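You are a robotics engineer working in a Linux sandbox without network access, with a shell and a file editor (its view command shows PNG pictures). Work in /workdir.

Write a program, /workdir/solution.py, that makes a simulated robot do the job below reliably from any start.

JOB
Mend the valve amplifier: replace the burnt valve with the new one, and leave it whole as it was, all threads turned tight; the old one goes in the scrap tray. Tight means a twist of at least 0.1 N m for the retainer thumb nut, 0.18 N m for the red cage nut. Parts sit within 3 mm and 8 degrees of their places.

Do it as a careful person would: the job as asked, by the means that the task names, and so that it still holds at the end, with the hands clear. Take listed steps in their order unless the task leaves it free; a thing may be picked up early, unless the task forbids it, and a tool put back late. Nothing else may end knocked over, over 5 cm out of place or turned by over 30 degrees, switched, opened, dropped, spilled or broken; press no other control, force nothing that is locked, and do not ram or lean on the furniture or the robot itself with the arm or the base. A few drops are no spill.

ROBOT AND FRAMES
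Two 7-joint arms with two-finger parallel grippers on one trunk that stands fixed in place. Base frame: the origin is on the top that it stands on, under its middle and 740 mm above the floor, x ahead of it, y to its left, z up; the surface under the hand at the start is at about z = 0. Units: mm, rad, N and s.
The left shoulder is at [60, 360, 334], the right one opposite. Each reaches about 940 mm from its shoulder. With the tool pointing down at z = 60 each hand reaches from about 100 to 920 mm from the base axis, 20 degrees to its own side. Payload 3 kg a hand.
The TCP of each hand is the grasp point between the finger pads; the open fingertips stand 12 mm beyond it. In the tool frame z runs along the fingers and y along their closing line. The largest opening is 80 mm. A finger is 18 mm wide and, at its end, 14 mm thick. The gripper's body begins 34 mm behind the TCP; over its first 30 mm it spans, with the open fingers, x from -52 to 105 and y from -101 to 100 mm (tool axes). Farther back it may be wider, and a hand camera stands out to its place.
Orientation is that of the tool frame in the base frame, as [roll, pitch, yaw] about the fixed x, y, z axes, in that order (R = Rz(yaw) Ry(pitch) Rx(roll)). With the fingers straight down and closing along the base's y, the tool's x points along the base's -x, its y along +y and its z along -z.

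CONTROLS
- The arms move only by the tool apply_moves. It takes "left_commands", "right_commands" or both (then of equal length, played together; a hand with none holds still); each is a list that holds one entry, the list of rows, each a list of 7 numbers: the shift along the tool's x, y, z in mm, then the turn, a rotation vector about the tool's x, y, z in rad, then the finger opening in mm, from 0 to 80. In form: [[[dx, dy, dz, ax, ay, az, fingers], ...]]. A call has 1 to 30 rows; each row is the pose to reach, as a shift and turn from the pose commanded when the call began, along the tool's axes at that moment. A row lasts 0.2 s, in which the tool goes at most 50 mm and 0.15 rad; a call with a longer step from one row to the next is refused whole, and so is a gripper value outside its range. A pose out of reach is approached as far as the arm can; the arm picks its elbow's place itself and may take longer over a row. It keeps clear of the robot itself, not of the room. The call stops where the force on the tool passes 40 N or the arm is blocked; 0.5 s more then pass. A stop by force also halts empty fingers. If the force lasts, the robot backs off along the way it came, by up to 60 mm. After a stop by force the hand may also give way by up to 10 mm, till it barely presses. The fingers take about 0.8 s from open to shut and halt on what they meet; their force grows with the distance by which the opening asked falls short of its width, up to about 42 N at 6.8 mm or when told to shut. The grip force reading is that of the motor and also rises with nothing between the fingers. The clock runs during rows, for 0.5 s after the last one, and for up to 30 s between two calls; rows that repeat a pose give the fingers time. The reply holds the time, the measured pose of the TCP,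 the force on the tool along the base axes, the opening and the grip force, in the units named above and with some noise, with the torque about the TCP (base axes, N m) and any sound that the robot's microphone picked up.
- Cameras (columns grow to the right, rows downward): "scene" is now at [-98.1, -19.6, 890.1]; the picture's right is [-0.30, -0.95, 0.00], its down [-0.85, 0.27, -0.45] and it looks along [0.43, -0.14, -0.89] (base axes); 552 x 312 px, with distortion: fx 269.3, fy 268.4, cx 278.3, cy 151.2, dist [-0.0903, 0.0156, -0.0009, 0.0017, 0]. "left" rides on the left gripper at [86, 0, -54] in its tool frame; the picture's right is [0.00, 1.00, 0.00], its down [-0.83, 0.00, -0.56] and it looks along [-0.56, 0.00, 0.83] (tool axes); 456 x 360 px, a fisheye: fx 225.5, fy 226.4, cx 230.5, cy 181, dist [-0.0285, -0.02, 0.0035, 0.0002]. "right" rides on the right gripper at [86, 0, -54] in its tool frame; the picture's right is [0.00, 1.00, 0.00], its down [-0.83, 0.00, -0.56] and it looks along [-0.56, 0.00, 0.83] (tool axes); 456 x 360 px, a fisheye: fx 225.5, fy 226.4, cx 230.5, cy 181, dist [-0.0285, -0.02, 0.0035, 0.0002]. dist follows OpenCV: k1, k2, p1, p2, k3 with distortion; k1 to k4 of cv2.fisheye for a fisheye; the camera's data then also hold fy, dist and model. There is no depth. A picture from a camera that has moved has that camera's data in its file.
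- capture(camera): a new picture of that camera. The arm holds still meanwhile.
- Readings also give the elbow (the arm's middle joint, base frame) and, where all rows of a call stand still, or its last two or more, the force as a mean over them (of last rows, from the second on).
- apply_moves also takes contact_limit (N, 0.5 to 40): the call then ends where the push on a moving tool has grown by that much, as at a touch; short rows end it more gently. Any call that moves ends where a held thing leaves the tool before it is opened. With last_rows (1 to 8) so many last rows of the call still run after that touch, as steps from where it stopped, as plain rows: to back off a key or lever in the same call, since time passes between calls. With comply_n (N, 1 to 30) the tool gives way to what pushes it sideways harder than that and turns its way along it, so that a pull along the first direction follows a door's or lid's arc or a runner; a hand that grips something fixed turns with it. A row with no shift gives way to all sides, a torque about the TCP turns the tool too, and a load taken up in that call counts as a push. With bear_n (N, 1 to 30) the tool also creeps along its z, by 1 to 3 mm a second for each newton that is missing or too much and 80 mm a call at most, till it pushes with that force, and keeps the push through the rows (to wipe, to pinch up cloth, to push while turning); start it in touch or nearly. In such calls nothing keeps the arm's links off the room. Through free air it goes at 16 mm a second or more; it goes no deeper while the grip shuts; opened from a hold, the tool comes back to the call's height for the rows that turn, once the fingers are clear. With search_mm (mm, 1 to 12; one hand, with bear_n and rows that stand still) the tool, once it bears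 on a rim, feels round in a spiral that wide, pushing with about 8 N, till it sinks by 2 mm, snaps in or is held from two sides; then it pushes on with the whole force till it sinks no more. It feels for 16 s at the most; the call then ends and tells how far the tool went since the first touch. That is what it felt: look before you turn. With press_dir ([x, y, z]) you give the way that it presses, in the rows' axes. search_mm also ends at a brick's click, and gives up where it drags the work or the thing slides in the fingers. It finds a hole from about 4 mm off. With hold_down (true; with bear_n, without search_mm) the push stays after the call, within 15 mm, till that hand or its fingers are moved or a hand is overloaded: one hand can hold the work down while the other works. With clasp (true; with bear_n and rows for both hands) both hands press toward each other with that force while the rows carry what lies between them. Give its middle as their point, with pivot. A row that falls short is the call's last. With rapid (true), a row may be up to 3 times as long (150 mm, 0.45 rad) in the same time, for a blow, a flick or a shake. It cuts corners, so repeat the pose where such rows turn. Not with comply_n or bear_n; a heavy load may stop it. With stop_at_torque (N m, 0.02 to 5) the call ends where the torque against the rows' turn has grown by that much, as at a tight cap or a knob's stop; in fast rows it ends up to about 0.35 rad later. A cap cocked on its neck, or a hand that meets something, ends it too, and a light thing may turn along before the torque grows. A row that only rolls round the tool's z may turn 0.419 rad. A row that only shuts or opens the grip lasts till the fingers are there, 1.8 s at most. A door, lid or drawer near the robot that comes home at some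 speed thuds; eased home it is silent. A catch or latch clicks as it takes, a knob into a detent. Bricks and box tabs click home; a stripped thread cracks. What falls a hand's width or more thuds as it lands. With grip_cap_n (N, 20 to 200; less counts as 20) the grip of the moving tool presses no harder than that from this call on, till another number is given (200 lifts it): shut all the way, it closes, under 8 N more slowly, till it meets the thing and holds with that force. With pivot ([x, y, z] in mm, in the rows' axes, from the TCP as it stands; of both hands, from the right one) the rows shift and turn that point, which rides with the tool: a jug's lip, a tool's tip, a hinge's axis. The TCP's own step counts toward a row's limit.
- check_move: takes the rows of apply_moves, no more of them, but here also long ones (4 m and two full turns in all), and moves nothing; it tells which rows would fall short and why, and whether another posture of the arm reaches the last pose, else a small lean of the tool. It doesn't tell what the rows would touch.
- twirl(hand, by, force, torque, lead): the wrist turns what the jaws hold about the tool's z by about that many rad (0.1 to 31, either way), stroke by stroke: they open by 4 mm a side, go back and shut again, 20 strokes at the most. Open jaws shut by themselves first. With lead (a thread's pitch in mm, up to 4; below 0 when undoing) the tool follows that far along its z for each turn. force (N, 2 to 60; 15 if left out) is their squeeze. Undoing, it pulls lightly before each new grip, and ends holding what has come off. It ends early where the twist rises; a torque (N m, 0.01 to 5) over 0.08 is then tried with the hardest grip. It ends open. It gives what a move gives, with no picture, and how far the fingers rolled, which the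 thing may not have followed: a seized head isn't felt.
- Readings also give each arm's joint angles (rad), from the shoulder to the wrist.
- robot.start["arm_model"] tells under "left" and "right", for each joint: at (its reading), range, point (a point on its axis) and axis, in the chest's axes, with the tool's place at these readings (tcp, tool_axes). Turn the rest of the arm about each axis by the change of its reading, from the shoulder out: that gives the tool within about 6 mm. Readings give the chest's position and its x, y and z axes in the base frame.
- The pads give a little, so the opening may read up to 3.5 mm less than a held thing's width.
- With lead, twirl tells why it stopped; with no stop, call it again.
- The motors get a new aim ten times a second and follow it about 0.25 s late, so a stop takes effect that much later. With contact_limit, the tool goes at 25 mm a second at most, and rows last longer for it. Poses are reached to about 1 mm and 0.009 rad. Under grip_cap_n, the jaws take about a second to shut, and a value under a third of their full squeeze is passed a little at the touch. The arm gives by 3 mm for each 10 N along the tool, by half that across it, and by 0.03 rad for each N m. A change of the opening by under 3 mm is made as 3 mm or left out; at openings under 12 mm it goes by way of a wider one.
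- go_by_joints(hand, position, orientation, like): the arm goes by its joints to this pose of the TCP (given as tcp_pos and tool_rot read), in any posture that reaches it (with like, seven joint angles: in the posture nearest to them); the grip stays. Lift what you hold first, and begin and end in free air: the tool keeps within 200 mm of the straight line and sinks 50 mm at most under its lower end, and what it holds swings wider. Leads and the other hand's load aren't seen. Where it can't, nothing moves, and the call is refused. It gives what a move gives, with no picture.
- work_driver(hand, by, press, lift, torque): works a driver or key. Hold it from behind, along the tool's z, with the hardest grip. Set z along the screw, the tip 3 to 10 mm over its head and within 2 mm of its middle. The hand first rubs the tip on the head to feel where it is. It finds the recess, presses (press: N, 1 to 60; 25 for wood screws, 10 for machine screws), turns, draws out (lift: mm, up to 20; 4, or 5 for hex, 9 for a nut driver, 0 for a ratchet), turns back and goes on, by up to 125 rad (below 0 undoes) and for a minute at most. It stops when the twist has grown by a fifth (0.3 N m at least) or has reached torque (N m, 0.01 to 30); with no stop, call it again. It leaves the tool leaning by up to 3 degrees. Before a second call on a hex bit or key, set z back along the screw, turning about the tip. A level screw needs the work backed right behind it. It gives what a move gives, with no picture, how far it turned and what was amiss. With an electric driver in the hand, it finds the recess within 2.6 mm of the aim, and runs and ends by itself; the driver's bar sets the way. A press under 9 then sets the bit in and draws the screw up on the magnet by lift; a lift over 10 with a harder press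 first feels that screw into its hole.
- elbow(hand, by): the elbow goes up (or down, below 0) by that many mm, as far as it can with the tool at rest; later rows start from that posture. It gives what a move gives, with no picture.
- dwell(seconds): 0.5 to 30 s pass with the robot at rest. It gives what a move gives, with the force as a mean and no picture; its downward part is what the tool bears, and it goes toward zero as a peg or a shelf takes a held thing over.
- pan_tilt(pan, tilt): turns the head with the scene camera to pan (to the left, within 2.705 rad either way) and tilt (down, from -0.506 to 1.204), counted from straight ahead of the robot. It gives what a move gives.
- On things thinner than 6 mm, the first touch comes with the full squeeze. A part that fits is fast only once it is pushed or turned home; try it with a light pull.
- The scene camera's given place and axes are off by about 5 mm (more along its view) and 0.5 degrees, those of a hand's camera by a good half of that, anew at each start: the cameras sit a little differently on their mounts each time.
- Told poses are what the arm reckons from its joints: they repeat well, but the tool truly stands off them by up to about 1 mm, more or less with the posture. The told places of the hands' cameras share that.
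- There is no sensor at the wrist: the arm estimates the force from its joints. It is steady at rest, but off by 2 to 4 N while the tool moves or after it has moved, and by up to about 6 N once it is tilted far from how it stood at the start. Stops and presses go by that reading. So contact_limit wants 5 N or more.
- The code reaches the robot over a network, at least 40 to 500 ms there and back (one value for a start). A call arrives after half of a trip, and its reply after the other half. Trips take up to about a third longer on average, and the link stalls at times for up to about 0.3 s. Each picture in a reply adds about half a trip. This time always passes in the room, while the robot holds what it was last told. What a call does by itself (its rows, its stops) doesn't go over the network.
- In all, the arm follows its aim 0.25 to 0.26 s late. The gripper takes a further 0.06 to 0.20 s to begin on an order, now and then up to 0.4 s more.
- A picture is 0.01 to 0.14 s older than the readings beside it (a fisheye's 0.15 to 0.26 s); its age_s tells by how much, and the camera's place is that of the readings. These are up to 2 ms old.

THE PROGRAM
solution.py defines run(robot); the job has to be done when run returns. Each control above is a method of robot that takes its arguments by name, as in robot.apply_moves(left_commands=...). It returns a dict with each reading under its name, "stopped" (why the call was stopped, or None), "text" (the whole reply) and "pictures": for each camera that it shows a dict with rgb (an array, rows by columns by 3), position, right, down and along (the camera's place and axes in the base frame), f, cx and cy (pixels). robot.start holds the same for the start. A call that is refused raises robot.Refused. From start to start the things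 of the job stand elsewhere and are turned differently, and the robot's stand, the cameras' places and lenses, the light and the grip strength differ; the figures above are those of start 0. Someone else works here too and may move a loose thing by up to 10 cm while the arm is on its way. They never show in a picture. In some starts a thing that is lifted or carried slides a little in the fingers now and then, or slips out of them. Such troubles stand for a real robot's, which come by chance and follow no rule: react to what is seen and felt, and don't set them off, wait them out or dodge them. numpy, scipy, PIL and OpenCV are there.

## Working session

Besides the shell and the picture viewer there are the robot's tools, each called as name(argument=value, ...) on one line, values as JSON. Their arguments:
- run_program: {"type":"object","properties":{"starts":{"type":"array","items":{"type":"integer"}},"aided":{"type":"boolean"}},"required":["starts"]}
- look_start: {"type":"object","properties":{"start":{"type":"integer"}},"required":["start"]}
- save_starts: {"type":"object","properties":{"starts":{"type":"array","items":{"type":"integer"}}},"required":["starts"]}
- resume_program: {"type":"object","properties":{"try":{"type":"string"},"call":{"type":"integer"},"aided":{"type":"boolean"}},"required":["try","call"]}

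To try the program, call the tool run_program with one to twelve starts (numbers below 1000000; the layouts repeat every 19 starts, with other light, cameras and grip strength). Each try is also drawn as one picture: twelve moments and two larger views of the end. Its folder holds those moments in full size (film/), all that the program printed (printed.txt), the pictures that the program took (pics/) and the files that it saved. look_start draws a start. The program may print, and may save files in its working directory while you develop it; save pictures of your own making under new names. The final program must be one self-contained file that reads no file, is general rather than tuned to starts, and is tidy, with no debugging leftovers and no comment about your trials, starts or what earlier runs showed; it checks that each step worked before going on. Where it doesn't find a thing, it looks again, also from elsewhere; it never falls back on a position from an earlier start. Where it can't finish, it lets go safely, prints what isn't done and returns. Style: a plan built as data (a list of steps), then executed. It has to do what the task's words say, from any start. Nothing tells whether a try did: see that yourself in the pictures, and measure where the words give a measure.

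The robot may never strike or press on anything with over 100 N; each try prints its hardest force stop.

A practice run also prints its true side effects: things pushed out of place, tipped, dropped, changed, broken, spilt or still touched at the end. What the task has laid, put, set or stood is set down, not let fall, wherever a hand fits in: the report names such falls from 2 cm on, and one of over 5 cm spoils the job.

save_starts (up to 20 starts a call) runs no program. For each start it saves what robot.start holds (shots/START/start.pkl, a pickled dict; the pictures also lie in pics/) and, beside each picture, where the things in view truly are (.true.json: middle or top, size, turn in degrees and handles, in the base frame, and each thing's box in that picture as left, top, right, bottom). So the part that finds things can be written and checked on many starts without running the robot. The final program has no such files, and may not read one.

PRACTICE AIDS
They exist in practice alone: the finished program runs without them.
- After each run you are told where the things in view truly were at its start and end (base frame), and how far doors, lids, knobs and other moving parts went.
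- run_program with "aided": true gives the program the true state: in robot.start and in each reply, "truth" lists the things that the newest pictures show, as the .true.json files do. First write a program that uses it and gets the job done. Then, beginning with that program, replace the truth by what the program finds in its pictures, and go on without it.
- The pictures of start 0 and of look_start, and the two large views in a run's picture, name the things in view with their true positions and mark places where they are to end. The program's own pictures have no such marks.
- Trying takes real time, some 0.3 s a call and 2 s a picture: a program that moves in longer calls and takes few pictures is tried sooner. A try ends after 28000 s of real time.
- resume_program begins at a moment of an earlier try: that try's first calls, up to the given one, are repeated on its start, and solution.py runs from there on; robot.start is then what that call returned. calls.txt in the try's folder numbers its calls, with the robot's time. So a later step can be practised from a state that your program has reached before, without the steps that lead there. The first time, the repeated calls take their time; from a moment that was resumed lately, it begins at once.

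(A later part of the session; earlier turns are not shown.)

```bash
cd /workdir; cat src/e_bench.py
```

```text
# ---------------------------------------------------------------- looking and getting about

class Bench:
    """What is known of the bench, and the ways to look at it and to move over it."""

    RIGHT_REST = (vec(300, -600, 400), pointing_down(0), [0.45, -1.2, -0.8, 2.47, -0.74, 1.69, -0.03])
    ELSEWHERE = [vec(0, 0, 0), vec(-110, 0, 0), vec(110, 0, 0), vec(0, 130, 0), vec(0, -130, 0)]
    GROUNDS = np.arange(0, 170, 7.5)        # the heights at which a fallen thing may have come to rest

    def __init__(self, robot):
        self.robot = robot
        self.left, self.right = Hand(robot, "left"), Hand(robot, "right")
        self.parts = make_parts()
        self.burnt, self.new = Valve("burnt valve", fitted=True), Valve("new valve", fitted=False)
        self.mount = np.zeros(6)
        self.post, self.yaw = None, 0.0
        self.false_shift = np.zeros(3)      # what the wide views show when the amplifier has not shifted
        self.tray, self.tray_rim = None, np.zeros((0, 3))
        self.leaflets = np.zeros((0, 3))
        self.table, self.room = None, None
        self.load = None            # the part or valve that is being carried
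        self.side_grip = None       # how the left hand holds a valve, unless from the top
        self.close_views = []
        self.mishaps = 0

    def at(self, back, left, z=0.0):
        return self.post + turn(UP * self.yaw) @ vec(back, left, z)

    def amplifier(self):
        things = self.parts["cage"], self.parts["retainer"], self.burnt, self.new
        body = np.vstack([CHASSIS, *(FITTED[thing.name] for thing in things if thing.fitted)])
        return body @ turn(UP * self.yaw).T + self.post

    def obstacles(self, but=None):
        known = [self.leaflets, self.tray_rim] + ([] if self.post is None else [self.amplifier()])
        return np.vstack(known + [part.body(*part.lying) for part in self.parts.values()
                                  if part.lying and part is not but])

    def shape(self):
        """The left hand and its load, as points in the tool's axes."""
        if isinstance(self.load, Part):
            load = [self.load.underside]
        elif self.load:
            load = [plate(-60, 60, 0, 0, 45) if self.side_grip else plate(0, 0, 0, 0, TOP_GRIP)]
        else:
            load = []
        return np.vstack([hand_points(self.left.opening), *load])

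    def floor(self):
        return functools.partial(Terrain(self.obstacles()).floor, self.shape())

    def roomy(self, position, axes):
        """Whether a pose suits the arm, and keeps the hand off the other arm and out of the room behind the leaflet."""
        points, wrist = position + self.shape() @ axes.T, position - 280 * axes[:, 2]
        return (Hand.FOLDED - 10 < np.linalg.norm(wrist - SHOULDERS["left"]) < 805
                and apart(points[points[:, 2] < 420], SHOULDERS["right"]).min(initial=100) > 50
                and (self.post is None or ((points - self.post) @ heading(self.yaw)).max() < 412))

    def routes(self, position, axes):
        """Ways to a pose over all that is in the way, the best first: round tall things if that stays lower."""
        floor = self.floor()
        routes = {bow: self.left.route(position, axes, floor, bow) for bow in (0, 0.12, -0.12, 0.24, -0.24)}
        cost = {bow: np.mean([point[2] for point, _ in route]) + 120 * abs(bow) for bow, route in routes.items()}
        return [routes[bow] for bow in sorted(cost, key=cost.get)]

    def way_to(self, position, axes):
        """The best route that the arm can follow, if there is one."""
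        routes = self.routes(position, axes)[:3] if self.roomy(position, axes) else []
        return next(filter(self.left.reaches, routes), None)

    def move(self, position, axes):
        routes = self.routes(position, axes)
        self.left.follow(next(filter(self.left.reaches, routes), routes[0]))

    def move_to_first(self, poses):
        """Go to the first of the poses that the arm can get to. Returns it, or None."""
        for pose in itertools.islice(poses, 24):
            route = self.way_to(*pose)
            if route:
                with contextlib.suppress(OutOfReach):
                    self.left.follow(route)
                    return pose
        return None

    def view(self):
        return View(self.left.picture(), self.mount)

    def overlook(self, point, height, yaw=None, slant=0.0):
        """A view from above a point, or at a slant, the hand turned and raised as the room and its reach ask.
        After each mishap it prefers another side."""
        if yaw is None:
            far = apart(point, SHOULDERS["left"]) > 560
            yaw = self.left.bearing(point) - (rad(170) if far else 0)
        floor, poses = self.floor(), []
        for lift, swing in itertools.product((0, 60, 130, 220), np.roll((0, -45, 45, -90, 90, 180), -self.mishaps)):
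            axes = pointing_down(yaw + rad(swing), rad(15) - 0.4 * slant)
            aside = math.tan(slant) * (height + lift - point[2]) * heading(yaw + rad(swing))
            position = level(point - aside, height + lift) - axes @ CAMERA
            if (self.left.can_turn_to(yaw + rad(swing), position) and position[2] > floor(position, axes)
                    and self.roomy(position, axes)):
                poses.append((position, axes))
        self.move_to_first(poses)
        return self.view()

    def search(self, name, around, height, finder):
        """What the finder makes of the first view, from above a place or from beside it, that shows the thing."""
        for offset in np.multiply(self.ELSEWHERE, min(1.0, (height - around[2]) / 250)):
            found = finder(self.overlook(around + offset, height), around + offset / 2)
            if found:
                return found
        raise Trouble(f"the {name} is not found")

    def note_leaflets(self, view, around):
        """Whatever is pale behind the amplifier counts as a tall card that leans back."""
        feet = pale_things(view, around)
        behind = (feet - self.post) @ heading(self.yaw)
        feet = feet[(behind > 148) & (behind < 270)]
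        self.leaflets = np.vstack([self.leaflets, columns(feet, 265, 0.33 * heading(self.yaw))])

    def likely_amplifiers(self):
        yield from red_spots(View(self.robot.start["pictures"]["scene"]))
        self.left.travel(vec(330, 560, 420), pointing_down(0), 400)
        for pan in (0.0, 0.5, -0.5):
            self.robot.pan_tilt(pan=pan, tilt=1.05)
            yield from red_spots(View(self.robot.capture(camera="scene")["pictures"]["scene"]))

    def sight_closed_amplifier(self, view, around, reach):
        """The red nut's top and the amplifier's yaw, if the view shows the nut on the cage."""
        nut, cage = self.parts["red cage nut"], self.parts["cage"]
        for top, _ in nut.sightings(view, level(around, nut.seated + nut.top), reach):
            for _, yaw in cage.sightings(view, level(top, cage.seated + cage.top), 6, rad(-90), rad(80)):
                return top, yaw + rad(90)
        return None

    def find_amplifier(self):
        self.right.travel(*self.RIGHT_REST[:2])
        self.right.swing_to(*self.RIGHT_REST)
        for guess in self.likely_amplifiers():
            first = self.overlook(guess, 410, 0.0)
            found = self.sight_closed_amplifier(first, guess, 60)
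            if found:
                break
        else:
            raise Trouble("the amplifier is not found")
        top, self.yaw = found
        self.post = level(top, 0)
        low, high = self.left.yaw_range(top)
        pictures = [first.picture]
        for share, height, overhead in ((0.95, 300, True), (0.75, 215, False), (0.55, 300, True),
                                        (0.35, 400, True), (0.2, 215, False), (0.1, 300, True)):
            axes = pointing_down(low + share * (high - low), rad(15) * overhead)
            if self.move_to_first([(level(top, height) - axes @ CAMERA * overhead, axes)]):
                pictures.append(self.left.picture())
        self.mount, top = calibrate(pictures, self.parts["red cage nut"], top)
        self.post = level(top, 0)
        found = self.sight_closed_amplifier(View(first.picture, self.mount), top, 10)
        if not found:
            raise Trouble("the cage is not seen well enough")
        self.yaw = found[1]

    def look_round(self):
        """Find the leaflet, the free room on the table and the scrap tray."""
        for side in (self.at(110, -250), self.at(140, 370)):
            view = self.overlook(side, 460)
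            self.note_leaflets(view, side)
        self.table, self.room = free_room(view, self.at(150, 460))
        self.tray = self.at(30, 260)
        self.locate_tray()

    def free_spots(self, handy, size, part=None):
        """Free places on the table near a handy one for a thing of that size, with its yaw, the best first.
        A stray part gets a wider choice and more room."""
        others, choices = self.obstacles(but=part), []
        reach, ample, turns = 90, 25, (0, 90, 180)
        if part and part.astray:
            handy, reach, ample, turns = (120, 450, handy[2]), 180, 60, range(0, 360, 30)
        tall, others = others[others[:, 2] > 230], np.unique(np.round(others[:, :2] / 2) * 2, axis=0)
        for turned, *shift in itertools.product(turns, *[range(-reach, reach + 1, reach // 6)] * 2):
            spot, yaw = self.at(*np.add(handy[:2], shift)), self.yaw + handy[2] + rad(turned)
            spine = spot + np.linspace(-0.5, 0.5, 9)[:, None] * (size[0] - size[1]) * heading(yaw)
            gap = min(self.table.lookup(self.room, spine).min(), off_line(others, spine[0], spine[-1]).min())
            if gap > size[1] / 2 + 8:
                room = min(gap - size[1] / 2, ample) + 2 * apart(tall, spot).min(initial=168)   # for the forearm
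                choices.append((room - 0.2 * np.hypot(*shift) - 0.09 * turned, spot, yaw))
        if not choices:
            raise Trouble("there is no free place on the table")
        return [choice[1:] for choice in sorted(choices, key=lambda choice: -choice[0])]

    def locate_tray(self):
        found = find_tray(self.overlook(self.tray, 380), self.tray, 100)
        self.tray, self.tray_rim = found or self.search(
            "scrap tray", self.tray, 500, lambda view, around: find_tray(view, around, 300))

    def centre_on(self, nut):
        """Look at a nut on its thread and set the amplifier's place by it. Returns the nut's top."""
        top = self.at(0, nut.seat, nut.on_thread + nut.top)
        barely_on = nut.undone > 4 * TURN
        for aside in self.ELSEWHERE:
            view = self.overlook(top + aside / 2, top[2] + (200 if aside.any() else 140), self.yaw - rad(45))
            for seen, _ in nut.sightings(view, top, 25)[:1]:
                if apart(seen, top) < (5 if barely_on else 25):
                    self.post = self.post + level(seen - top, 0)
                    return seen
        if barely_on:
            nut.lying, nut.astray = (top, self.yaw), True
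        raise Trouble(f"the {nut.name} is not seen on its thread")

    def square_up(self):
        """Set the amplifier's place and yaw by the two thumb nuts."""
        outer, inner = self.parts["outer thumb nut"], self.parts["inner thumb nut"]
        middle = self.at(0, SOCKET, outer.seated + outer.top)

        def both(view, around):
            tops = [top for top, _ in outer.sightings(view, around, 110)]
            for pair in itertools.permutations(tops, 2):
                if (abs(apart(*pair) - (inner.seat - outer.seat)) < 3
                        and abs(wrap(angle_of(pair[1] - pair[0]) - rad(90) - self.yaw)) < rad(20)):
                    return [fit_disc(view, top, outer.radius, outer.colour)[0] for top in pair]
            return None

        first, second = self.search("pair of thumb nuts", middle, 315, both)
        self.yaw = angle_of(second - first) - rad(90)
        self.post = level(first + second, 0) / 2 - SOCKET * heading(self.yaw + rad(90))
        self.false_shift = self.shift_seen()

    def shift_seen(self):
        """How far the cage, or else the chassis, is seen to be from the amplifier's known place: in x, y and yaw."""
        cage = self.parts["cage"]
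        outline, height = (cage.aspects[0].outline, cage.seated + cage.top) if cage.fitted else (DECK_RIM, DECK)
        score, post, yaw = match_outline(self.views_round(self.at(-10, 0), 400, 50), outline, level(self.post, height),
                                         14, self.yaw + np.radians(np.arange(-95, -84.5, 0.5)), 0.8)
        return vec(*(post - self.post)[:2], yaw + rad(90) - self.yaw) if score > 0.3 else self.false_shift

    def realign(self):
        """The amplifier slides a little while it is worked on: follow it."""
        shift = self.shift_seen() - self.false_shift
        self.post, self.yaw = self.post + level(shift, 0), self.yaw + shift[2]

    def twins(self, thing):
        """Where the things are that could be taken for this one."""
        if isinstance(thing, Valve):
            return [other.lying[0] for other in (self.burnt, self.new) if other is not thing and other.lying]
        return [other.lying[0] if other.lying else self.at(0, other.seat, other.seated + other.top)
                for other in self.parts.values() if other is not thing and other.size == thing.size]

    def sight(self, part, view, reach, doubt):
        """A standing part's place in a view, near where it was."""
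        found = part.sightings(view, part.lying[0], reach, part.lying[1], doubt)
        return [sighting for sighting in found if all(apart(sighting[0], twin) > 10 for twin in self.twins(part))]

    def glance_at(self, part, reach):
        top, yaw = part.lying
        return self.sight(part, self.overlook(top, top[2] + 110 + 0.6 * part.size[0], yaw), reach, rad(8))

    def views_round(self, point, height, base):
        return [self.overlook(point + base * vec(*offset, 0), height) for offset in ((-0.5, 1), (-0.5, -1), (0, 0))]

    def best_sighting(self, thing, views, around, reach, grounds, mistaken=()):
        """A loose thing is not looked for within others, nor where something could be taken for it."""
        spread = solid(*[(-0.35 * thing.size[0], 0.35 * thing.size[0])] * 2, 0)
        shunned = [self.leaflets, self.amplifier(), self.tray_rim + UP * 20 * isinstance(thing, Nut),
                   *(place + spread + UP * 35 for place in [*self.twins(thing), *mistaken])]
        return find_loose(thing, views, around, reach, grounds, np.vstack(shunned), self.obstacles(but=thing))

    def examine(self, thing, place, ground, aside=ELSEWHERE[0]):
        """How a loose thing lies, from close above a place and a ground that it is thought to be on."""
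        height, base = ground + thing.height + 115 + thing.size[0], 20 + thing.size[0] / 4
        self.close_views = self.views_round(place + aside, height, base)
        grounds = [0] if ground < 9 and apart(place, self.tray) > 70 else ground + np.arange(-8, 9, 2)
        for reach in (40, 4):
            seen = self.best_sighting(thing, self.close_views, place, reach, grounds)
            place = seen.position
        return seen if seen.score > thing.least_score else None

    def upside_down(self, nut, top):
        for side in (0, 90, -90):
            view = self.overlook(top, top[2] + 110, self.left.yaw + rad(side), slant=rad(40))
            for rim, _ in nut.sightings(view, top, 8)[:1]:
                return nut.shows_collar(view, rim)
        return False

    def seek(self, thing, places, grounds):
        """Find a loose thing: where it was last, or else by wide views of the places and close looks at the guesses."""
        seen = thing.lying and self.examine(thing, thing.lying[0], thing.lying[0][2] - thing.height)
        if seen:
            return seen
        for place in places:
            views, mistaken = self.views_round(place, 300 + thing.size[0], 50), []
            for _ in range(2):
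                guess = self.best_sighting(thing, views, place, 160, grounds, mistaken)
                if guess.score < thing.least_score - 0.15:
                    break
                seen = self.examine(thing, guess.position, guess.ground)
                if not seen and guess.score > thing.least_score + 0.1:      # glare may hide it from right above
                    seen = self.examine(thing, guess.position, guess.ground, self.ELSEWHERE[1 + self.mishaps % 4] / 2)
                if seen:
                    return seen
                mistaken.append(guess.position)
        raise Trouble(f"the {thing.name} is not found")

    def round_about(self, thing):
        """Places to look for a thing that has strayed."""
        last = thing.lying[0]
        places = [self.at(40, -60), self.at(80, 200), self.at(180, 440), self.at(-110, 0)]
        return [last, *sorted(places, key=lambda place: apart(place, last)), self.at(20, -170)]

    def locate_valve(self, valve):
        """Find a loose valve. Returns the points of all that stands near it."""
        if valve.lying:
            seen = self.seek(valve, self.round_about(valve), self.GROUNDS)
        else:
            places = [(20, -170), (-100, -60), (60, -330), (0, 230), (200, 420)]
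            seen = self.seek(valve, [self.at(*place) for place in places], [0])
        valve.lying = seen.position, seen.yaw
        return np.vstack([self.obstacles(), wooden_things(self.close_views[-1], seen.position)])
```

```bash
cd /workdir; cat src/d_things.py src/c_room.py
```

```text
# ---------------------------------------------------------------- the things of the job

# The amplifier's frame: under the post, x toward its back, y to its left.
CHASSIS = np.vstack([solid(*block) for block in (
    ((-43, 130), (-126, 121), 52), ((-57, -43), (-6, 16), 44), ((-57, -43), (49, 71), 44),      # box, knobs
    ((-4, 4), (-4, 4), 174), ((-4, 4), (-38, -30), 152), ((-4, 4), (-100, -92), 152),           # post, studs
    ((-12, 12), (28, 90), 105), ((-20, 20), (-110, -106), 58), ((-20, 20), (106, 110), 58),     # cans, ridges
    ((86, 115), (-85, -30), 96), ((78, 122), (-78, -37), 88),                                   # coils
    ((85, 115), (31, 103), 109), ((76, 124), (40, 94), 99))])
IN_SOCKET = columns(placed(circle(16), 0, -65, 0)[0][::6], 135)
FITTED = {"cage": solid((-28, 28), (-113, 113), 162), "burnt valve": IN_SOCKET, "new valve": IN_SOCKET,
          "retainer": np.vstack([solid((-18, 18), (-106, -24), 137, 136), solid((-18, 18), (-83, -47), 145, 137)])}
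SOCKET, SOCKET_GRIP = -65.0, 122.0
# The rim of the chassis at its top, with x along the cage.
DECK, DECK_RIM = 52.0, np.vstack([lengthwise(-124, 124, 87.3), crosswise(87, -124.7, 124.7)]) + (1.8, 44.8, 0)

# A valve, along its axis from the tips of its pins.
VALVE_MIDDLE, BASE_GRIP, TOP_GRIP = 42.5, 22.0, 69.0
GLASS, BASE, RIB = 28.0, 31.5, 16.2


@dataclass
class Aspect:
    """One of the ways in which a loose thing can lie, as it looks from above."""

    outline: np.ndarray
    height: float           # of the outline over the ground
    middle: float           # the height at which the fingers take it
    span: float             # the yaws up to this one look different
    rightings: tuple = ()   # unless it is upright: the grips that tip it on toward that
    handicap: float = 0.0   # the lead that it needs over another aspect


@dataclass
class Sighting:
    score: float
    position: np.ndarray
    yaw: float
    aspect: Aspect

    @property
    def ground(self):
        return self.position[2] - self.aspect.height


@dataclass(eq=False)
class Part:
    """A piece that comes off the amplifier and goes back. Heights are those of the TCP that holds it."""

    name: str
    seat: float             # its place, to the left of the post
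    seated: float           # the height there
    standing: float         # the height when it stands on the table
    top: float              # its top, counted from the TCP
    size: tuple             # its length and the width that the fingers take
    gap: float              # the opening that passes it
    parking: tuple          # a handy place on the table, in the amplifier's frame, and the hand's yaw there
    aspects: list           # upright first
    least_score: float

    def __post_init__(self):
        self.lying = None   # (its top, the yaw of a hand that takes it) while it is off the amplifier
        self.astray = False     # whether it may be anywhere and lie in any way

    @property
    def fitted(self):
        return not self.lying

    @property
    def height(self):
        return self.standing + self.top

    @property
    def underside(self):
        return plate(-self.size[0] / 2, self.size[0] / 2, 0, self.size[1] / 2, self.standing)

    def cues(self, chart):
        return {}

    def body(self, top, yaw):
        length, width = vec(*self.size) / 2
        return solid((-length, length), (-width, width), top[2]) @ turn(UP * yaw).T + level(top, 0)


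class Cover(Part):
    grip_places = ((0, 0), (20, 0), (-20, 0))       # how far along it, and how far above its middle

    def sightings(self, view, around, reach, yaw, doubt):
        yaws = yaw + np.linspace(-doubt, doubt, 1 + 2 * math.ceil(doubt / rad(2)))
        score, position, yaw = match_outline([view], self.aspects[0].outline, around, reach, yaws, 0.6)
        return [(position, yaw)] if score > self.least_score else []

    def hand_yaws(self, yaw):
        return [yaw, yaw + math.pi]


@dataclass(eq=False)
class Nut(Part):
    radius: float
    tint: object            # a function that tells how much a colour is like the nut's
    colour: np.ndarray
    pitch: float
    tight: float            # the twist that is asked for
    lowest: float = 0.0     # the height that keeps the turning fingers off what lies below
    sweep: tuple = None     # the hand's yaws that keep them off the post

    THREAD, COLLAR = 6 * TURN, 4.2
    grip_places = ((0, 0), (0, 10), (0, 12.5))

    def __post_init__(self):
        super().__post_init__()
        self.undone = 0.0   # how far it has been turned out

    @property
    def on_thread(self):
        return self.seated + self.pitch * np.clip(self.undone, 0, self.THREAD + math.pi) / TURN

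    def spots(self, chart):
        """How much of the nut's colour each place has, and how much more than its surroundings."""
        tint = self.tint(chart.rgb)
        core = blur(tint, 0.5 * self.radius / chart.cell)
        return core, core - blur(tint, 1.5 * self.radius / chart.cell)

    def cues(self, chart):
        core, spots = self.spots(chart)
        return {0: np.clip(np.minimum(2 * spots, core), 0, 0.25) + np.clip(4 * (core - 0.06), -0.25, 0)}

    def sightings(self, view, around, reach, yaw=0.0, doubt=None):
        chart = Chart(view, around, reach + 2 * self.radius, 0.6 if reach < 40 else 1.2)
        (core, spots), found = self.spots(chart), []
        for guess in peaks(chart, spots, self.radius, 5):
            tint = chart.lookup(core, guess[None])[0]
            if apart(guess, around) < reach + self.radius and tint > 0.03:
                side_in_view = self.height * level(guess - view.eye, 0) / (view.eye - guess)[2]
                middle, sound = fit_disc(view, guess + 0.4 * side_in_view, self.radius, self.colour)
                if sound > max(0.6, 0.9 - 2 * tint):    # a nut that is pale with glare needs a clearer rim
                    found.append((middle, yaw))
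        return sorted(found, key=lambda sighting: apart(sighting[0], around))

    def shows_collar(self, view, rim):
        """Whether a slanted view shows the dark bore above the rim, as it is when the nut lies upside down."""
        patch = placed(circle(0.8), 0, 0, 0)[0]
        shades = view.sample(rim + patch + UP * vec(0, self.COLLAR)[:, None, None]).mean((1, 2)) + 20
        return shades[1] < 0.75 * shades[0]

    def hand_yaws(self, yaw):
        return [yaw + rad(angle) for angle in (0, 30, -30, 60, -60, 90, -90, 180)]


@dataclass(eq=False)
class Valve:
    name: str
    fitted: bool
    lying: tuple = None     # (its middle, the heading from pins to top) once it is known to lie somewhere

    size, height, least_score = (85, 32), 15.0, 0.7
    aspects = [Aspect(np.vstack([lengthwise(-29, -8, 16, 16), lengthwise(-4, 28, 14.5), lengthwise(-41, -33, 2, 5, 8),
                                 crosswise(14, -30, -4, 28), circle(14.5, 28, span=1.5)]), height, height, TURN)]

    def cues(self, chart):
        """Glinting pins, a dark base with a thin red rib, and a darkish glass."""
        grey, red = np.log(chart.rgb.mean(-1) + 20), redness(blur(chart.rgb, 0.8 / chart.cell))
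        glint, round_about = np.maximum(grey - chart.blur(grey, 3), 0), chart.blur(grey, 35)
        rib = cv2.dilate(red - np.maximum(chart.blur(red, 6), 0), disc(19 / chart.cell))
        return {-35: 2 * np.minimum(chart.blur(glint, 4), 0.06),
                -18: 0.5 * np.clip(round_about - chart.blur(grey, 5), -0.3, 0.3) + 1.2 * np.clip(rib - 0.03, 0, 0.12),
                20: 0.6 * np.clip(round_about - chart.blur(grey, 10), -0.3, 0.15)}

    def frame(self):
        """The tips of its pins as it lies, and its axes: along it, across it and down."""
        middle, angle = self.lying
        axes = lying_axes(angle) @ turn(vec(0, -0.04, 0))
        return middle - VALVE_MIDDLE * axes[:, 0], axes


def lying_axes(yaw):
    return turn(UP * yaw) @ np.diag([1.0, -1.0, -1.0])


@dataclass
class SideGrip:
    """A way to take a lying thing: that far along it, the TCP that far short of its axis."""

    along: float
    side: int               # 1: the camera toward the thing's top
    pitch: float = 0.0      # the fingers slant toward its foot
    lean: float = 0.0       # the hand leans round its axis
    short: float = 0.0
    gap: float = 36.0       # the opening on the way in
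    width: float = GLASS    # of what is then between the fingers
    spin: float = 0.0       # a round thing can be taken from any side
    tip: float = 0.0        # how far the hand is to raise the thing's top before it sets it down
    aside: float = 0.0      # the hand stands off to one side, and a finger rakes the thing toward it

    def pose(self, origin, axes):
        axes = axes @ turn(UP * self.spin) @ turn(vec(self.lean, 0, 0))
        return (origin + axes @ vec(self.along, self.aside, -self.short),
                axes @ turn(vec(0, -self.pitch, 0)) @ np.diag([self.side, self.side, 1]))

    @property
    def bite(self):
        """The share of a round thing's width that lies between the ends of the fingers."""
        above_axis = self.short - TIP * math.cos(self.pitch) - 9 * abs(math.sin(self.pitch))
        return math.sqrt(1 - min(1, max(0, 2 * above_axis / self.width)) ** 2)


def fitting(grips, frame, ground, obstacles, least_gap):
    """Those of the grips that leave the hand room, raised off the ground as needed, the handiest first."""
    obstacles, rated = obstacles[obstacles[:, 2] > ground + 4], []
    obstacles = obstacles[apart(obstacles, frame[0]) < 320]
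    for grip in grips:
        position, axes = grip.pose(*frame)
        most, lowest = max(10.5, grip.short), position[2] + (hand_points(grip.gap) @ axes[2]).min()
        grip.short += max(0, ground + 2.2 - lowest) / math.cos(grip.lean)
        if grip.short <= most:
            gap = clearance(*grip.pose(*frame), grip.gap, obstacles)
            awkward = 6 * abs(grip.lean) + 3 * abs(grip.pitch) + 0.02 * abs(grip.along - grips[0].along)
            if gap >= least_gap:
                rated.append((min(gap, 8) - awkward - 0.3 * grip.short, grip))
    return [grip for _, grip in sorted(rated, key=lambda pair: -pair[0])]


def valve_grips(valve, obstacles, places, shorts, least_gap):
    grips = [SideGrip(along, side, rad(pitch), rad(lean), short, *((36, GLASS) if along > VALVE_MIDDLE else (40, BASE)))
             for along, side, pitch, lean, short in itertools.product(
                 places, (1, -1), (0, 15, -15, 30), (0, 8, -8, 15, -15, 22, -22, 30, -30), shorts)]
    return fitting(grips, valve.frame(), valve.lying[0][2] - valve.height, obstacles, least_gap)


def onward_grips(part, aspect):
    """The grips that tip a part on toward upright, or that take it from above once it is."""
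    return [replace(grip, spin=spin, gap=part.gap, width=part.size[1]) for grip in aspect.rightings or [SideGrip(0, 1)]
            for spin in np.arange(0, TURN, aspect.span or rad(20))]


def plain_grips(part, aspect):
    """The grips that only move a part. A nut that has fallen over can also be taken by its ends."""
    spins = (0, 12, -12) if aspect.span else range(0, 180, 15)
    grips = [SideGrip(along, side, rad(pitch), rad(lean), short, part.gap, part.size[1], rad(spin))
             for (along, short), spin, side, pitch, lean in itertools.product(
                 part.grip_places, spins, (-1, 1), (0, 25, -25, 12, -12, 38, -38, 50, -50), (0, 10, -10, 20, -20))]
    return grips + [replace(grip, spin=grip.spin + rad(90), width=part.height) for grip in grips if aspect.span == TURN]


def raking_grips(part, aspect):
    return [replace(grip, aside=aside, gap=grip.width + 2 * abs(aside) + 10) for grip in plain_grips(part, aspect)
            for aside in (-26, -13, 13, 26) if not grip.lean and grip.width + 2 * abs(aside) < 71]


def ways_out(valve, obstacles):
    """Shifts along the table that bring a hemmed-in valve toward the open, the best first."""
    pins, axes = valve.frame()
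    obstacles = obstacles[(obstacles[:, 2] > pins[2] - 11) & (apart(obstacles, pins) < 320)]
    low, rated = obstacles[obstacles[:, 2] < pins[2] + 15], []

    def valve_gap(shift):
        return off_line(low, pins + shift + 14 * axes[:, 0], pins + shift + 71 * axes[:, 0]).min(initial=50)

    for angle, distance in itertools.product(np.arange(0, TURN, rad(22.5)), (15, 28, 45, 70)):
        shift = distance * heading(valve.lying[1] + angle)
        gaps = [valve_gap(stage) for stage in np.linspace(0, shift, 6)]
        if min(gaps) > min(gaps[0], 20) - 1:
            room = max(clearance(*SideGrip(along, side, 0, rad(lean), 2).pose(pins + shift, axes), 36, obstacles)
                       for along, side, lean in itertools.product((52, 63), (1, -1), (0, 10, -10)))
            rated.append((min(room, 10) + 0.5 * min(gaps[1], 22) + 0.1 * min(gaps[-1], 35) - 0.04 * distance, shift))
    return [shift for _, shift in sorted(rated, key=lambda pair: -pair[0])]


def drags(valve, obstacles):
    """Pinches high up on a valve, each with a shift that the hand has room to draw it by, the best first."""
    pins, axes = valve.frame()
    pinches = valve_grips(valve, obstacles, (23, 50, 64), (0, 10, 14, 17, 19.5, 22.5, 24), 1.5)
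    pinches = sorted((pinch for pinch in pinches if pinch.bite > 0.8), key=lambda pinch: -min(pinch.bite, 0.92))
    obstacles = obstacles[(obstacles[:, 2] > pins[2] - 11) & (apart(obstacles, pins) < 320)]
    for shift, pinch in itertools.product(ways_out(valve, obstacles), pinches):
        if all(clearance(*pinch.pose(pins + stage, axes), pinch.gap, obstacles) > 1
               for stage in np.linspace(shift, shift / 5, 5)):
            yield pinch, shift


NUT_RIGHTINGS = SideGrip(0, 1, rad(25), tip=rad(75)), SideGrip(0, -1, rad(50), tip=rad(75))


def nut_aspects(radius, head, collar, bore=None):
    """A knurled head on a short collar: on end, on its side, and leaning on the rims of both."""
    rings, neck = (radius, bore, bore) if bore else (radius,), -head / 2 - Nut.COLLAR
    flank = np.vstack([lengthwise(-head / 2, head / 2, radius, radius), lengthwise(neck, -head / 2 - 1, collar),
                       crosswise(radius - 1, head / 2), crosswise(collar - 1, neck),
                       [row for row in crosswise(radius - 1, -head / 2) if abs(row[1]) > collar]])
    lean = math.atan2(Nut.COLLAR, radius - collar)
    sin, cos = math.sin(lean), math.cos(lean)
    slanted = np.vstack([circle(radius, -head / 2 * sin, math.pi / 2, math.pi, cos),
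                         *(circle(ring, head / 2 * sin, squash=cos) for ring in rings)])
    straightenings = [SideGrip(0, side, rad(pitch), tip=lean) for side, pitch in ((1, 0), (1, 20), (-1, 20), (-1, 38))]
    return [Aspect(np.vstack([circle(ring) for ring in rings]), head / 2 - neck, -neck, 0),
            Aspect(flank, radius, radius, TURN, NUT_RIGHTINGS),
            Aspect(slanted, collar * sin + (head / 2 - neck) * cos, collar * sin - neck * cos, TURN, straightenings)]


def make_parts():
    thumb_nut = dict(seated=153.5, standing=18.0, top=-4.5, size=(18, 17), gap=28, least_score=0.45,
                     aspects=nut_aspects(9.1, 9.3, 4.5, 2.2), radius=9.1, tint=brassiness,
                     colour=vec(0.5, 0.5, -1), pitch=0.8, tight=0.1, lowest=157.7)
    cage = np.vstack([lengthwise(-110, 110, 27), slots(range(26, 99, 9)), *[crosswise(25, -112, 112)] * 2,
                      *[circle(3.3), slots((17, 107), rad(90))] * 3])
    retainer = np.vstack([lengthwise(-33, 33, 18), crosswise(10, -41, 41), circle(11.6), circle(3, -31), circle(3, 31)])
    on_its_lugs = Aspect(retainer, 10, 8, math.pi, (SideGrip(20, 1, tip=math.pi),), 0.06)
    parts = [
        Cover("cage", 0, 145.0, 93.0, 16.0, (224, 54), 72, (235, 555, 0), [Aspect(cage, 109, 93, math.pi)], 0.22),
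        Cover("retainer", SOCKET, 148.3, 14.3, -11.3, (82, 36), 48, (205, 385, rad(-90)),
              [Aspect(retainer, 3, 8, math.pi), on_its_lugs], 0.42),
        Nut("red cage nut", 0, 175.5, 14.8, 2.5, (28, 26.5), 38, (130, 475, rad(-90)),
            nut_aspects(13.45, 13.1, 7), 0.5, radius=13.45, tint=redness, colour=vec(1, -0.5, -0.5),
            pitch=1.0, tight=0.18),
        Nut("outer thumb nut", -96, parking=(143, 385, rad(-90)), **thumb_nut),
        Nut("inner thumb nut", -34, parking=(267, 385, rad(-90)), sweep=(rad(-146), rad(-34)), **thumb_nut)]
    return {part.name: part for part in parts}


def brassiness(rgb):
    return yellowness(rgb) - 0.3


def red_spots(view):
    """Places in a wide picture that look like the red nut on top of the dark cage."""
    chart = Chart(view, vec(420, 0, 175), 480, 3.0)
    red, grey = redness(chart.rgb), np.log(chart.rgb.mean(-1) + 20)
    spots = blur(red, 2.5) - blur(np.maximum(red, 0), 8) - 0.15 * (chart.blur(grey, 30) - chart.blur(grey, 150))
    return peaks(chart, np.where(chart.seen & (blur(red, 2) > 0.05), spots, -1).astype(np.float32), 40, 3)


def calibrate(pictures, nut, guess):
    """How the camera truly sits on the hand, and where the nut is, from several views of the nut."""
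    mount, top = np.zeros(6), guess
    for _ in range(2):
        sighted = []
        for picture in pictures:
            view = View(picture, mount)
            for middle, _ in nut.sightings(view, top, 20)[:1]:
                mm_per_pixel = np.linalg.norm(middle - view.eye) / picture["f"]
                sighted.append((picture, view.project(middle), mm_per_pixel))
        if len(sighted) < 4:
            raise Trouble("the red nut is not seen well enough")

        def misfit(x):
            misses = [(View(picture, x[:6]).project(level(x[6:], top[2])) - pixel) * scale
                      for picture, pixel, scale in sighted]
            return np.concatenate([x[:3] / 2.5, x[3:6] / 0.006, np.ravel(misses) / 0.15])

        fit = least_squares(misfit, [*mount, *top[:2]], x_scale=[1, 1, 1, 0.003, 0.003, 0.003, 1, 1],
                            loss="soft_l1", f_scale=2.5)
        mount, top = fit.x[:6], level(fit.x[6:], top[2])
    if np.median(np.abs(fit.fun[6:])) > 3:
        raise Trouble("the views of the red nut disagree")
    return mount, top


def find_tray(view, around, reach):
    """The middle of the yellow tray and the points of its rim."""
    chart = Chart(view, level(around, 30), reach + 90, 2.0)
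    for points in blobs(chart, chart.seen & (yellowness(blur(chart.rgb, 1)) > 0.38)):
        middle, sides, _ = box = cv2.minAreaRect(points[:, :2].astype(np.float32))
        if 100 < min(sides) < 135 and 120 < max(sides) < 155 and len(points) * 4 > 0.6 * np.prod(sides):
            corners = cv2.boxPoints(box)
            rim = np.linspace(corners, np.roll(corners, 1, 0), 18).reshape(-1, 2)
            return level(middle, 4), columns(np.column_stack([rim, np.zeros(len(rim))]), 31)
    return None


def find_loose(thing, views, around, reach, grounds, shunned, supports):
    """The best sighting of a thing that lies in any way on any of the grounds, but not below a shunned point,
    and high above the table only on a support."""
    def cues(ground, charts):
        chart, each = charts[0], [thing.cues(chart) for chart in charts]
        bonuses = {along: np.median([layers[along] for layers in each], axis=0) for along in each[0]}
        ruled_out = chart.near(shunned[shunned[:, 2] > chart.middle[2] + 12], 7)
        if ground > 30:
            ruled_out |= ~chart.near(supports[np.abs(supports[:, 2] + 2.5 - ground) < 6], thing.size[0] / 2)
        bonuses[0] = bonuses.get(0, 0) - np.median([~chart.seen for chart in charts], axis=0) - ruled_out
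        return bonuses

    found = []
    for aspect, ground in itertools.product(thing.aspects, grounds):
        size = extent(aspect.outline)
        cell = max(0.4, min(0.7, size / 30)) if reach < 40 else max(1.2, size / 40)
        yaws = np.linspace(0, aspect.span, max(1, round(aspect.span * size / cell / 3)), endpoint=False)
        found.append(Sighting(*match_outline(views, aspect.outline, level(around, ground + aspect.height),
                                             reach, yaws, cell, functools.partial(cues, ground)), aspect))
    return max(found, key=lambda seen: seen.score - seen.aspect.handicap)


def find_mark(view, foot):
    """The heading of the red rib on an upright valve's base, if it is in view. The base's sides tell its middle."""
    facing, heights = angle_of(view.eye - foot), UP * np.arange(17, 31)[:, None, None]
    across, steps, shifts = heading(facing + rad(90)), np.linspace(-20, 20, 161), np.linspace(-3.5, 3.5, 71)
    shade = np.log(view.sample(foot + steps[:, None] * across + heights)[..., 1:].mean(-1) + 20)
    slope = np.abs(np.gradient(np.median(shade, axis=0)))
    sides = sum(np.sqrt(np.interp(shifts + side, steps, slope) + 0.002) for side in (16, -16))
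    foot = foot + across * middle_of_peak(shifts, sides, 0.85)
    sines = np.linspace(-0.98, 0.98, 60)
    ring = RIB * np.array([heading(facing + angle) for angle in np.arcsin(sines)])
    red = np.median(redness(view.sample(foot + ring + heights)), axis=0)
    return facing + math.asin(middle_of_peak(sines, red, 0.6)) if red.max() > 0.14 else None


def against_mat(chart):
    """How much brighter and how much warmer than the mat each cell of a chart is."""
    if not chart.seen.any():
        raise Trouble("the camera does not get to see the table")
    logs = np.log(blur(chart.rgb, 0.7) + 15)
    bright, warm = logs.mean(-1), logs[..., 0] - logs[..., 2]
    mat = chart.seen & (warm < np.percentile(warm[chart.seen], 45))
    return bright - np.median(bright[mat]), warm - np.median(warm[mat])


def wooden_things(view, around):
    """Points on the blocks and boards that lie round a place. Things may stand on a board."""
    chart = Chart(view, level(around, 20), 170, 1.5)
    _, warm = against_mat(chart)
    wood = cv2.morphologyEx((chart.seen & (warm > 0.2)).astype(np.uint8), cv2.MORPH_OPEN, np.ones((7, 7), np.uint8))
    rim = (wood > cv2.erode(wood, np.ones((3, 3), np.uint8))) & (np.indices(wood.shape).sum(0) % 2 == 0)
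    sparse = (np.indices(wood.shape) % 6 == 0).all(0)
    boards = np.zeros_like(wood)
    for contour in cv2.findContours(wood, cv2.RETR_EXTERNAL, cv2.CHAIN_APPROX_SIMPLE)[0]:
        if max(cv2.minAreaRect(contour)[1]) * chart.cell > 130:
            cv2.fillConvexPoly(boards, cv2.convexHull(contour), 1)
    laden = cv2.erode(boards, disc(12)) > 0
    return np.vstack([columns(chart.points[rim | (wood > 0) & sparse], 21), columns(chart.points[laden & sparse], 49)])


def pale_things(view, around):
    """Places on the table where something pale stands, such as a leaflet."""
    chart = Chart(view, level(around, 0), 330, 3.0)
    bright, warm = against_mat(chart)
    pale = (chart.seen & (bright + 2 * np.minimum(warm, 0.08) > 0.42) & (warm < 0.3)).astype(np.uint8)
    pale = cv2.morphologyEx(pale, cv2.MORPH_OPEN, np.ones((3, 3), np.uint8))
    return chart.points[(pale > 0) & (np.indices(pale.shape) % 4 == 0).all(0)]


def free_room(view, around):
    """A chart of the table, and on it the distance to the nearest place that is not bare mat, lit or shaded."""
    chart = Chart(view, level(around, 0), 260, 2.5)
    bright, warm = against_mat(chart)
    plain = chart.seen & (-1.1 < bright) & (bright < 0.45) & (np.abs(warm) < 0.2)
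    return chart, cv2.distanceTransform(plain.astype(np.uint8), cv2.DIST_L2, 3) * chart.cell


# ---------------------------------------------------------------- room for the hand

def solid(x_range, y_range, top, bottom=2):
    """Points on the sides and the top of a block."""
    xs, ys = (np.linspace(*span, 2 + int((span[1] - span[0]) / 8)) for span in (x_range, y_range))
    points = np.stack(np.meshgrid(xs, ys, np.linspace(bottom, top, 2 + int(top / 12))), -1).reshape(-1, 3)
    return points[np.isin(points[:, 0], x_range) | np.isin(points[:, 1], y_range) | (points[:, 2] == top)]


def columns(points, top, lean=np.zeros(3)):
    """Points on upright or leaning lines that rise from the table at the given places."""
    heights = np.linspace(2, top, 2 + int(top / 15))
    return (points * vec(1, 1, 0) + heights[:, None, None] * (UP + lean)).reshape(-1, 3)


def hand_blocks(opening):
    """The hand in its own axes: x from, x to, |y| from, |y| to, and how far along z each part reaches."""
    half = opening / 2
    return np.array([(-10.5, 10.5, half, half + 14, TIP), (-10.5, 10.5, half, half + 20, -8),
                     (-12, 12, half, half + 26, -15), (-21, 21, 0, 102, -34), (-52, 0, 0, 22, -38),
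                     (72, 115, 0, 16, -45), (0, 72, 0, 16, -58), (-50, 50, 0, 50, -105),
                     (-30, 30, 0, 92, -108), (-70, 70, 0, 70, -200), (-70, 70, 0, 70, -340)])


def plate(x_from, x_to, y_from, y_to, z):
    """Points on a rectangle across the tool's z and on its mirror image."""
    xs, ys = (np.linspace(low, high, 2 + int((high - low) / 30)) for low, high in ((x_from, x_to), (y_from, y_to)))
    return np.array([(x, sign * y, z) for x in xs for y in ys for sign in (1, -1)])


@functools.lru_cache
def hand_points(opening):
    return np.vstack([plate(*block) for block in hand_blocks(opening)])


def clearance(position, axes, opening, obstacles):
    """The least gap between the obstacles' points and the hand on its way in along the fingers."""
    x, y, z = ((obstacles - position) @ axes).T
    y, blocks = np.abs(y), hand_blocks(opening)[:, :, None]
    gaps = np.stack([np.maximum(blocks[:, 0] - x, x - blocks[:, 1]),
                     np.maximum(blocks[:, 2] - y, y - blocks[:, 3]), z - blocks[:, 4]])
    return np.linalg.norm(np.maximum(gaps, 0), axis=0).min(initial=50.0)


class Terrain:
    """The heights of what stands on the table, on a grid of centimetres and widened by three of them."""

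    def __init__(self, points):
        heights = np.full((240, 240), 30, np.float32)
        np.maximum.at(heights, self.cells(points), points[:, 2])
        self.heights = cv2.dilate(heights, disc(3))

    @staticmethod
    def cells(points):
        return tuple(np.clip(np.round(points[:, :2] / 10).astype(int) + 120, 0, 239).T)

    def floor(self, shape, position, axes):
        """The least height of the TCP at which a shape that rides with the tool passes well above it all."""
        offsets = shape @ axes.T
        return (self.heights[self.cells(position + offsets)] - offsets[:, 2]).max() + 18
```

```bash
cd /workdir; for s in 132 136 141; do echo == $s; cat runs/042_start$s/printed.txt | cut -c1-250; ls runs/042_start$s; ls runs/042_start$s/pics | wc -l; done; cat dev/t61.py; cat dev/mk.sh; nproc
```

```text
== 132
Mishap: the left hand lost what it held.
Mishap: the new valve is not found.
Mishap: the new valve is not found.
Mishap: the new valve is not found.
Mishap: there is no room for the fingers at the new valve.
Mishap: there is no room for the fingers at the new valve.
Mishap: stopped in row 18 (left hand): the force on the tool passed its limit at 40 N (the readings are from after the stop); the commanded pose is now the measured one.
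Mishap: there is no room for the fingers at the new valve.
Not done: plug in the new valve; find the studs; put the retainer back; find the outer stud; tighten the outer thumb nut; find the inner stud; tighten the inner thumb nut; find the thumb nuts again; put the cage back; tighten the red cage nut.
calls.txt
film
film.png
pics
printed.txt
solution.py
474
== 136
Mishap: there is no free place for the cage.
Mishap while freeing the hands: there is no free place for the cage.
Mishap while freeing the hands: there is no free place for the cage.
Not done: lift off the cage; find the thumb nuts; undo the outer thumb nut; undo the inner thumb nut; lift off the retainer; lay the burnt valve in the scrap tray; find the socket; plug in the new valve; find the studs; put the retainer back; find th
calls.txt
film
film.png
pics
printed.txt
solution.py
30
== 141
Mishap: the left hand lost what it held.
Mishap: the cage is not found.
Mishap: the cage is not found.
Mishap: the cage is not found.
Mishap: the cage is not found.
Mishap: the cage is not found.
Mishap: the cage is not found.
Not done: put the cage back; tighten the red cage nut.
calls.txt
film
film.png
pics
printed.txt
solution.py
858
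import sys,pickle; sys.path.insert(0,'/workdir')
from solution import *
import solution
class R: start=pickle.load(open('/workdir/shots/0/start.pkl','rb'))
J=Job(R); restore(J,'/workdir/runs/040_start130/s0442.pkl'); J.post=vec(252.6,64.2,0); J.yaw-=rad(0.77)
nut=J.parts['outer thumb nut']; nut.lying=(vec(255,-34,153.8),0); nut.astray=True
V=lambda *ns:[View(d['pic'],d['mount']) for d in (pickle.load(open('/workdir/runs/040_start130/c%04d.pkl'%n,'rb')) for n in ns)]
def show(t,s): print(t,round(s.score,2),np.round(s.position,1),'ground',round(s.ground,1),[a is s.aspect for a in nut.aspects].index(True))
for ns,pl in (((523,526,529),nut.lying[0]),((532,535,538),J.at(40,-60)),((559,562,565),J.at(20,-230)),((586,589,592),J.at(-110,0))):
    show('wide %s'%(ns,),J.best_sighting(nut,V(*ns),pl,160,J.GROUNDS))
for ns,g in (((514,517,520),140),((541,544,547),135),((532,535,538),135),((486,489,492),135),((604,607,610),120)):
    p=vec(262,-33,0)
    for reach in (40,4): s=J.best_sighting(nut,V(*ns),p,reach,g+np.arange(-8,9,2)); p=s.position
    show('close %s'%(ns,),s)
for g in (132,135,137,140):
    frame=level(vec(262,-33.7,0),g+nut.aspects[0].middle),lying_axes(0); ob=J.obstacles(but=nut)
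    for kind in (onward_grips,plain_grips,raking_grips):
        G=fitting(kind(nut,nut.aspects[0]),frame,g,ob,2.5)
        print(g,kind.__name__,len(G),[(round(x.short,1),round(math.degrees(x.spin)),round(math.degrees(x.pitch)),round(math.degrees(x.lean)),x.aside) for x in G[:4]])
#!/bin/bash
cd /workdir; cat src/[a-f]_*.py "$@" > solution.py; python3 -m py_compile solution.py && wc -l solution.py; python3 -m pyflakes solution.py 2>/dev/null | head
2
```

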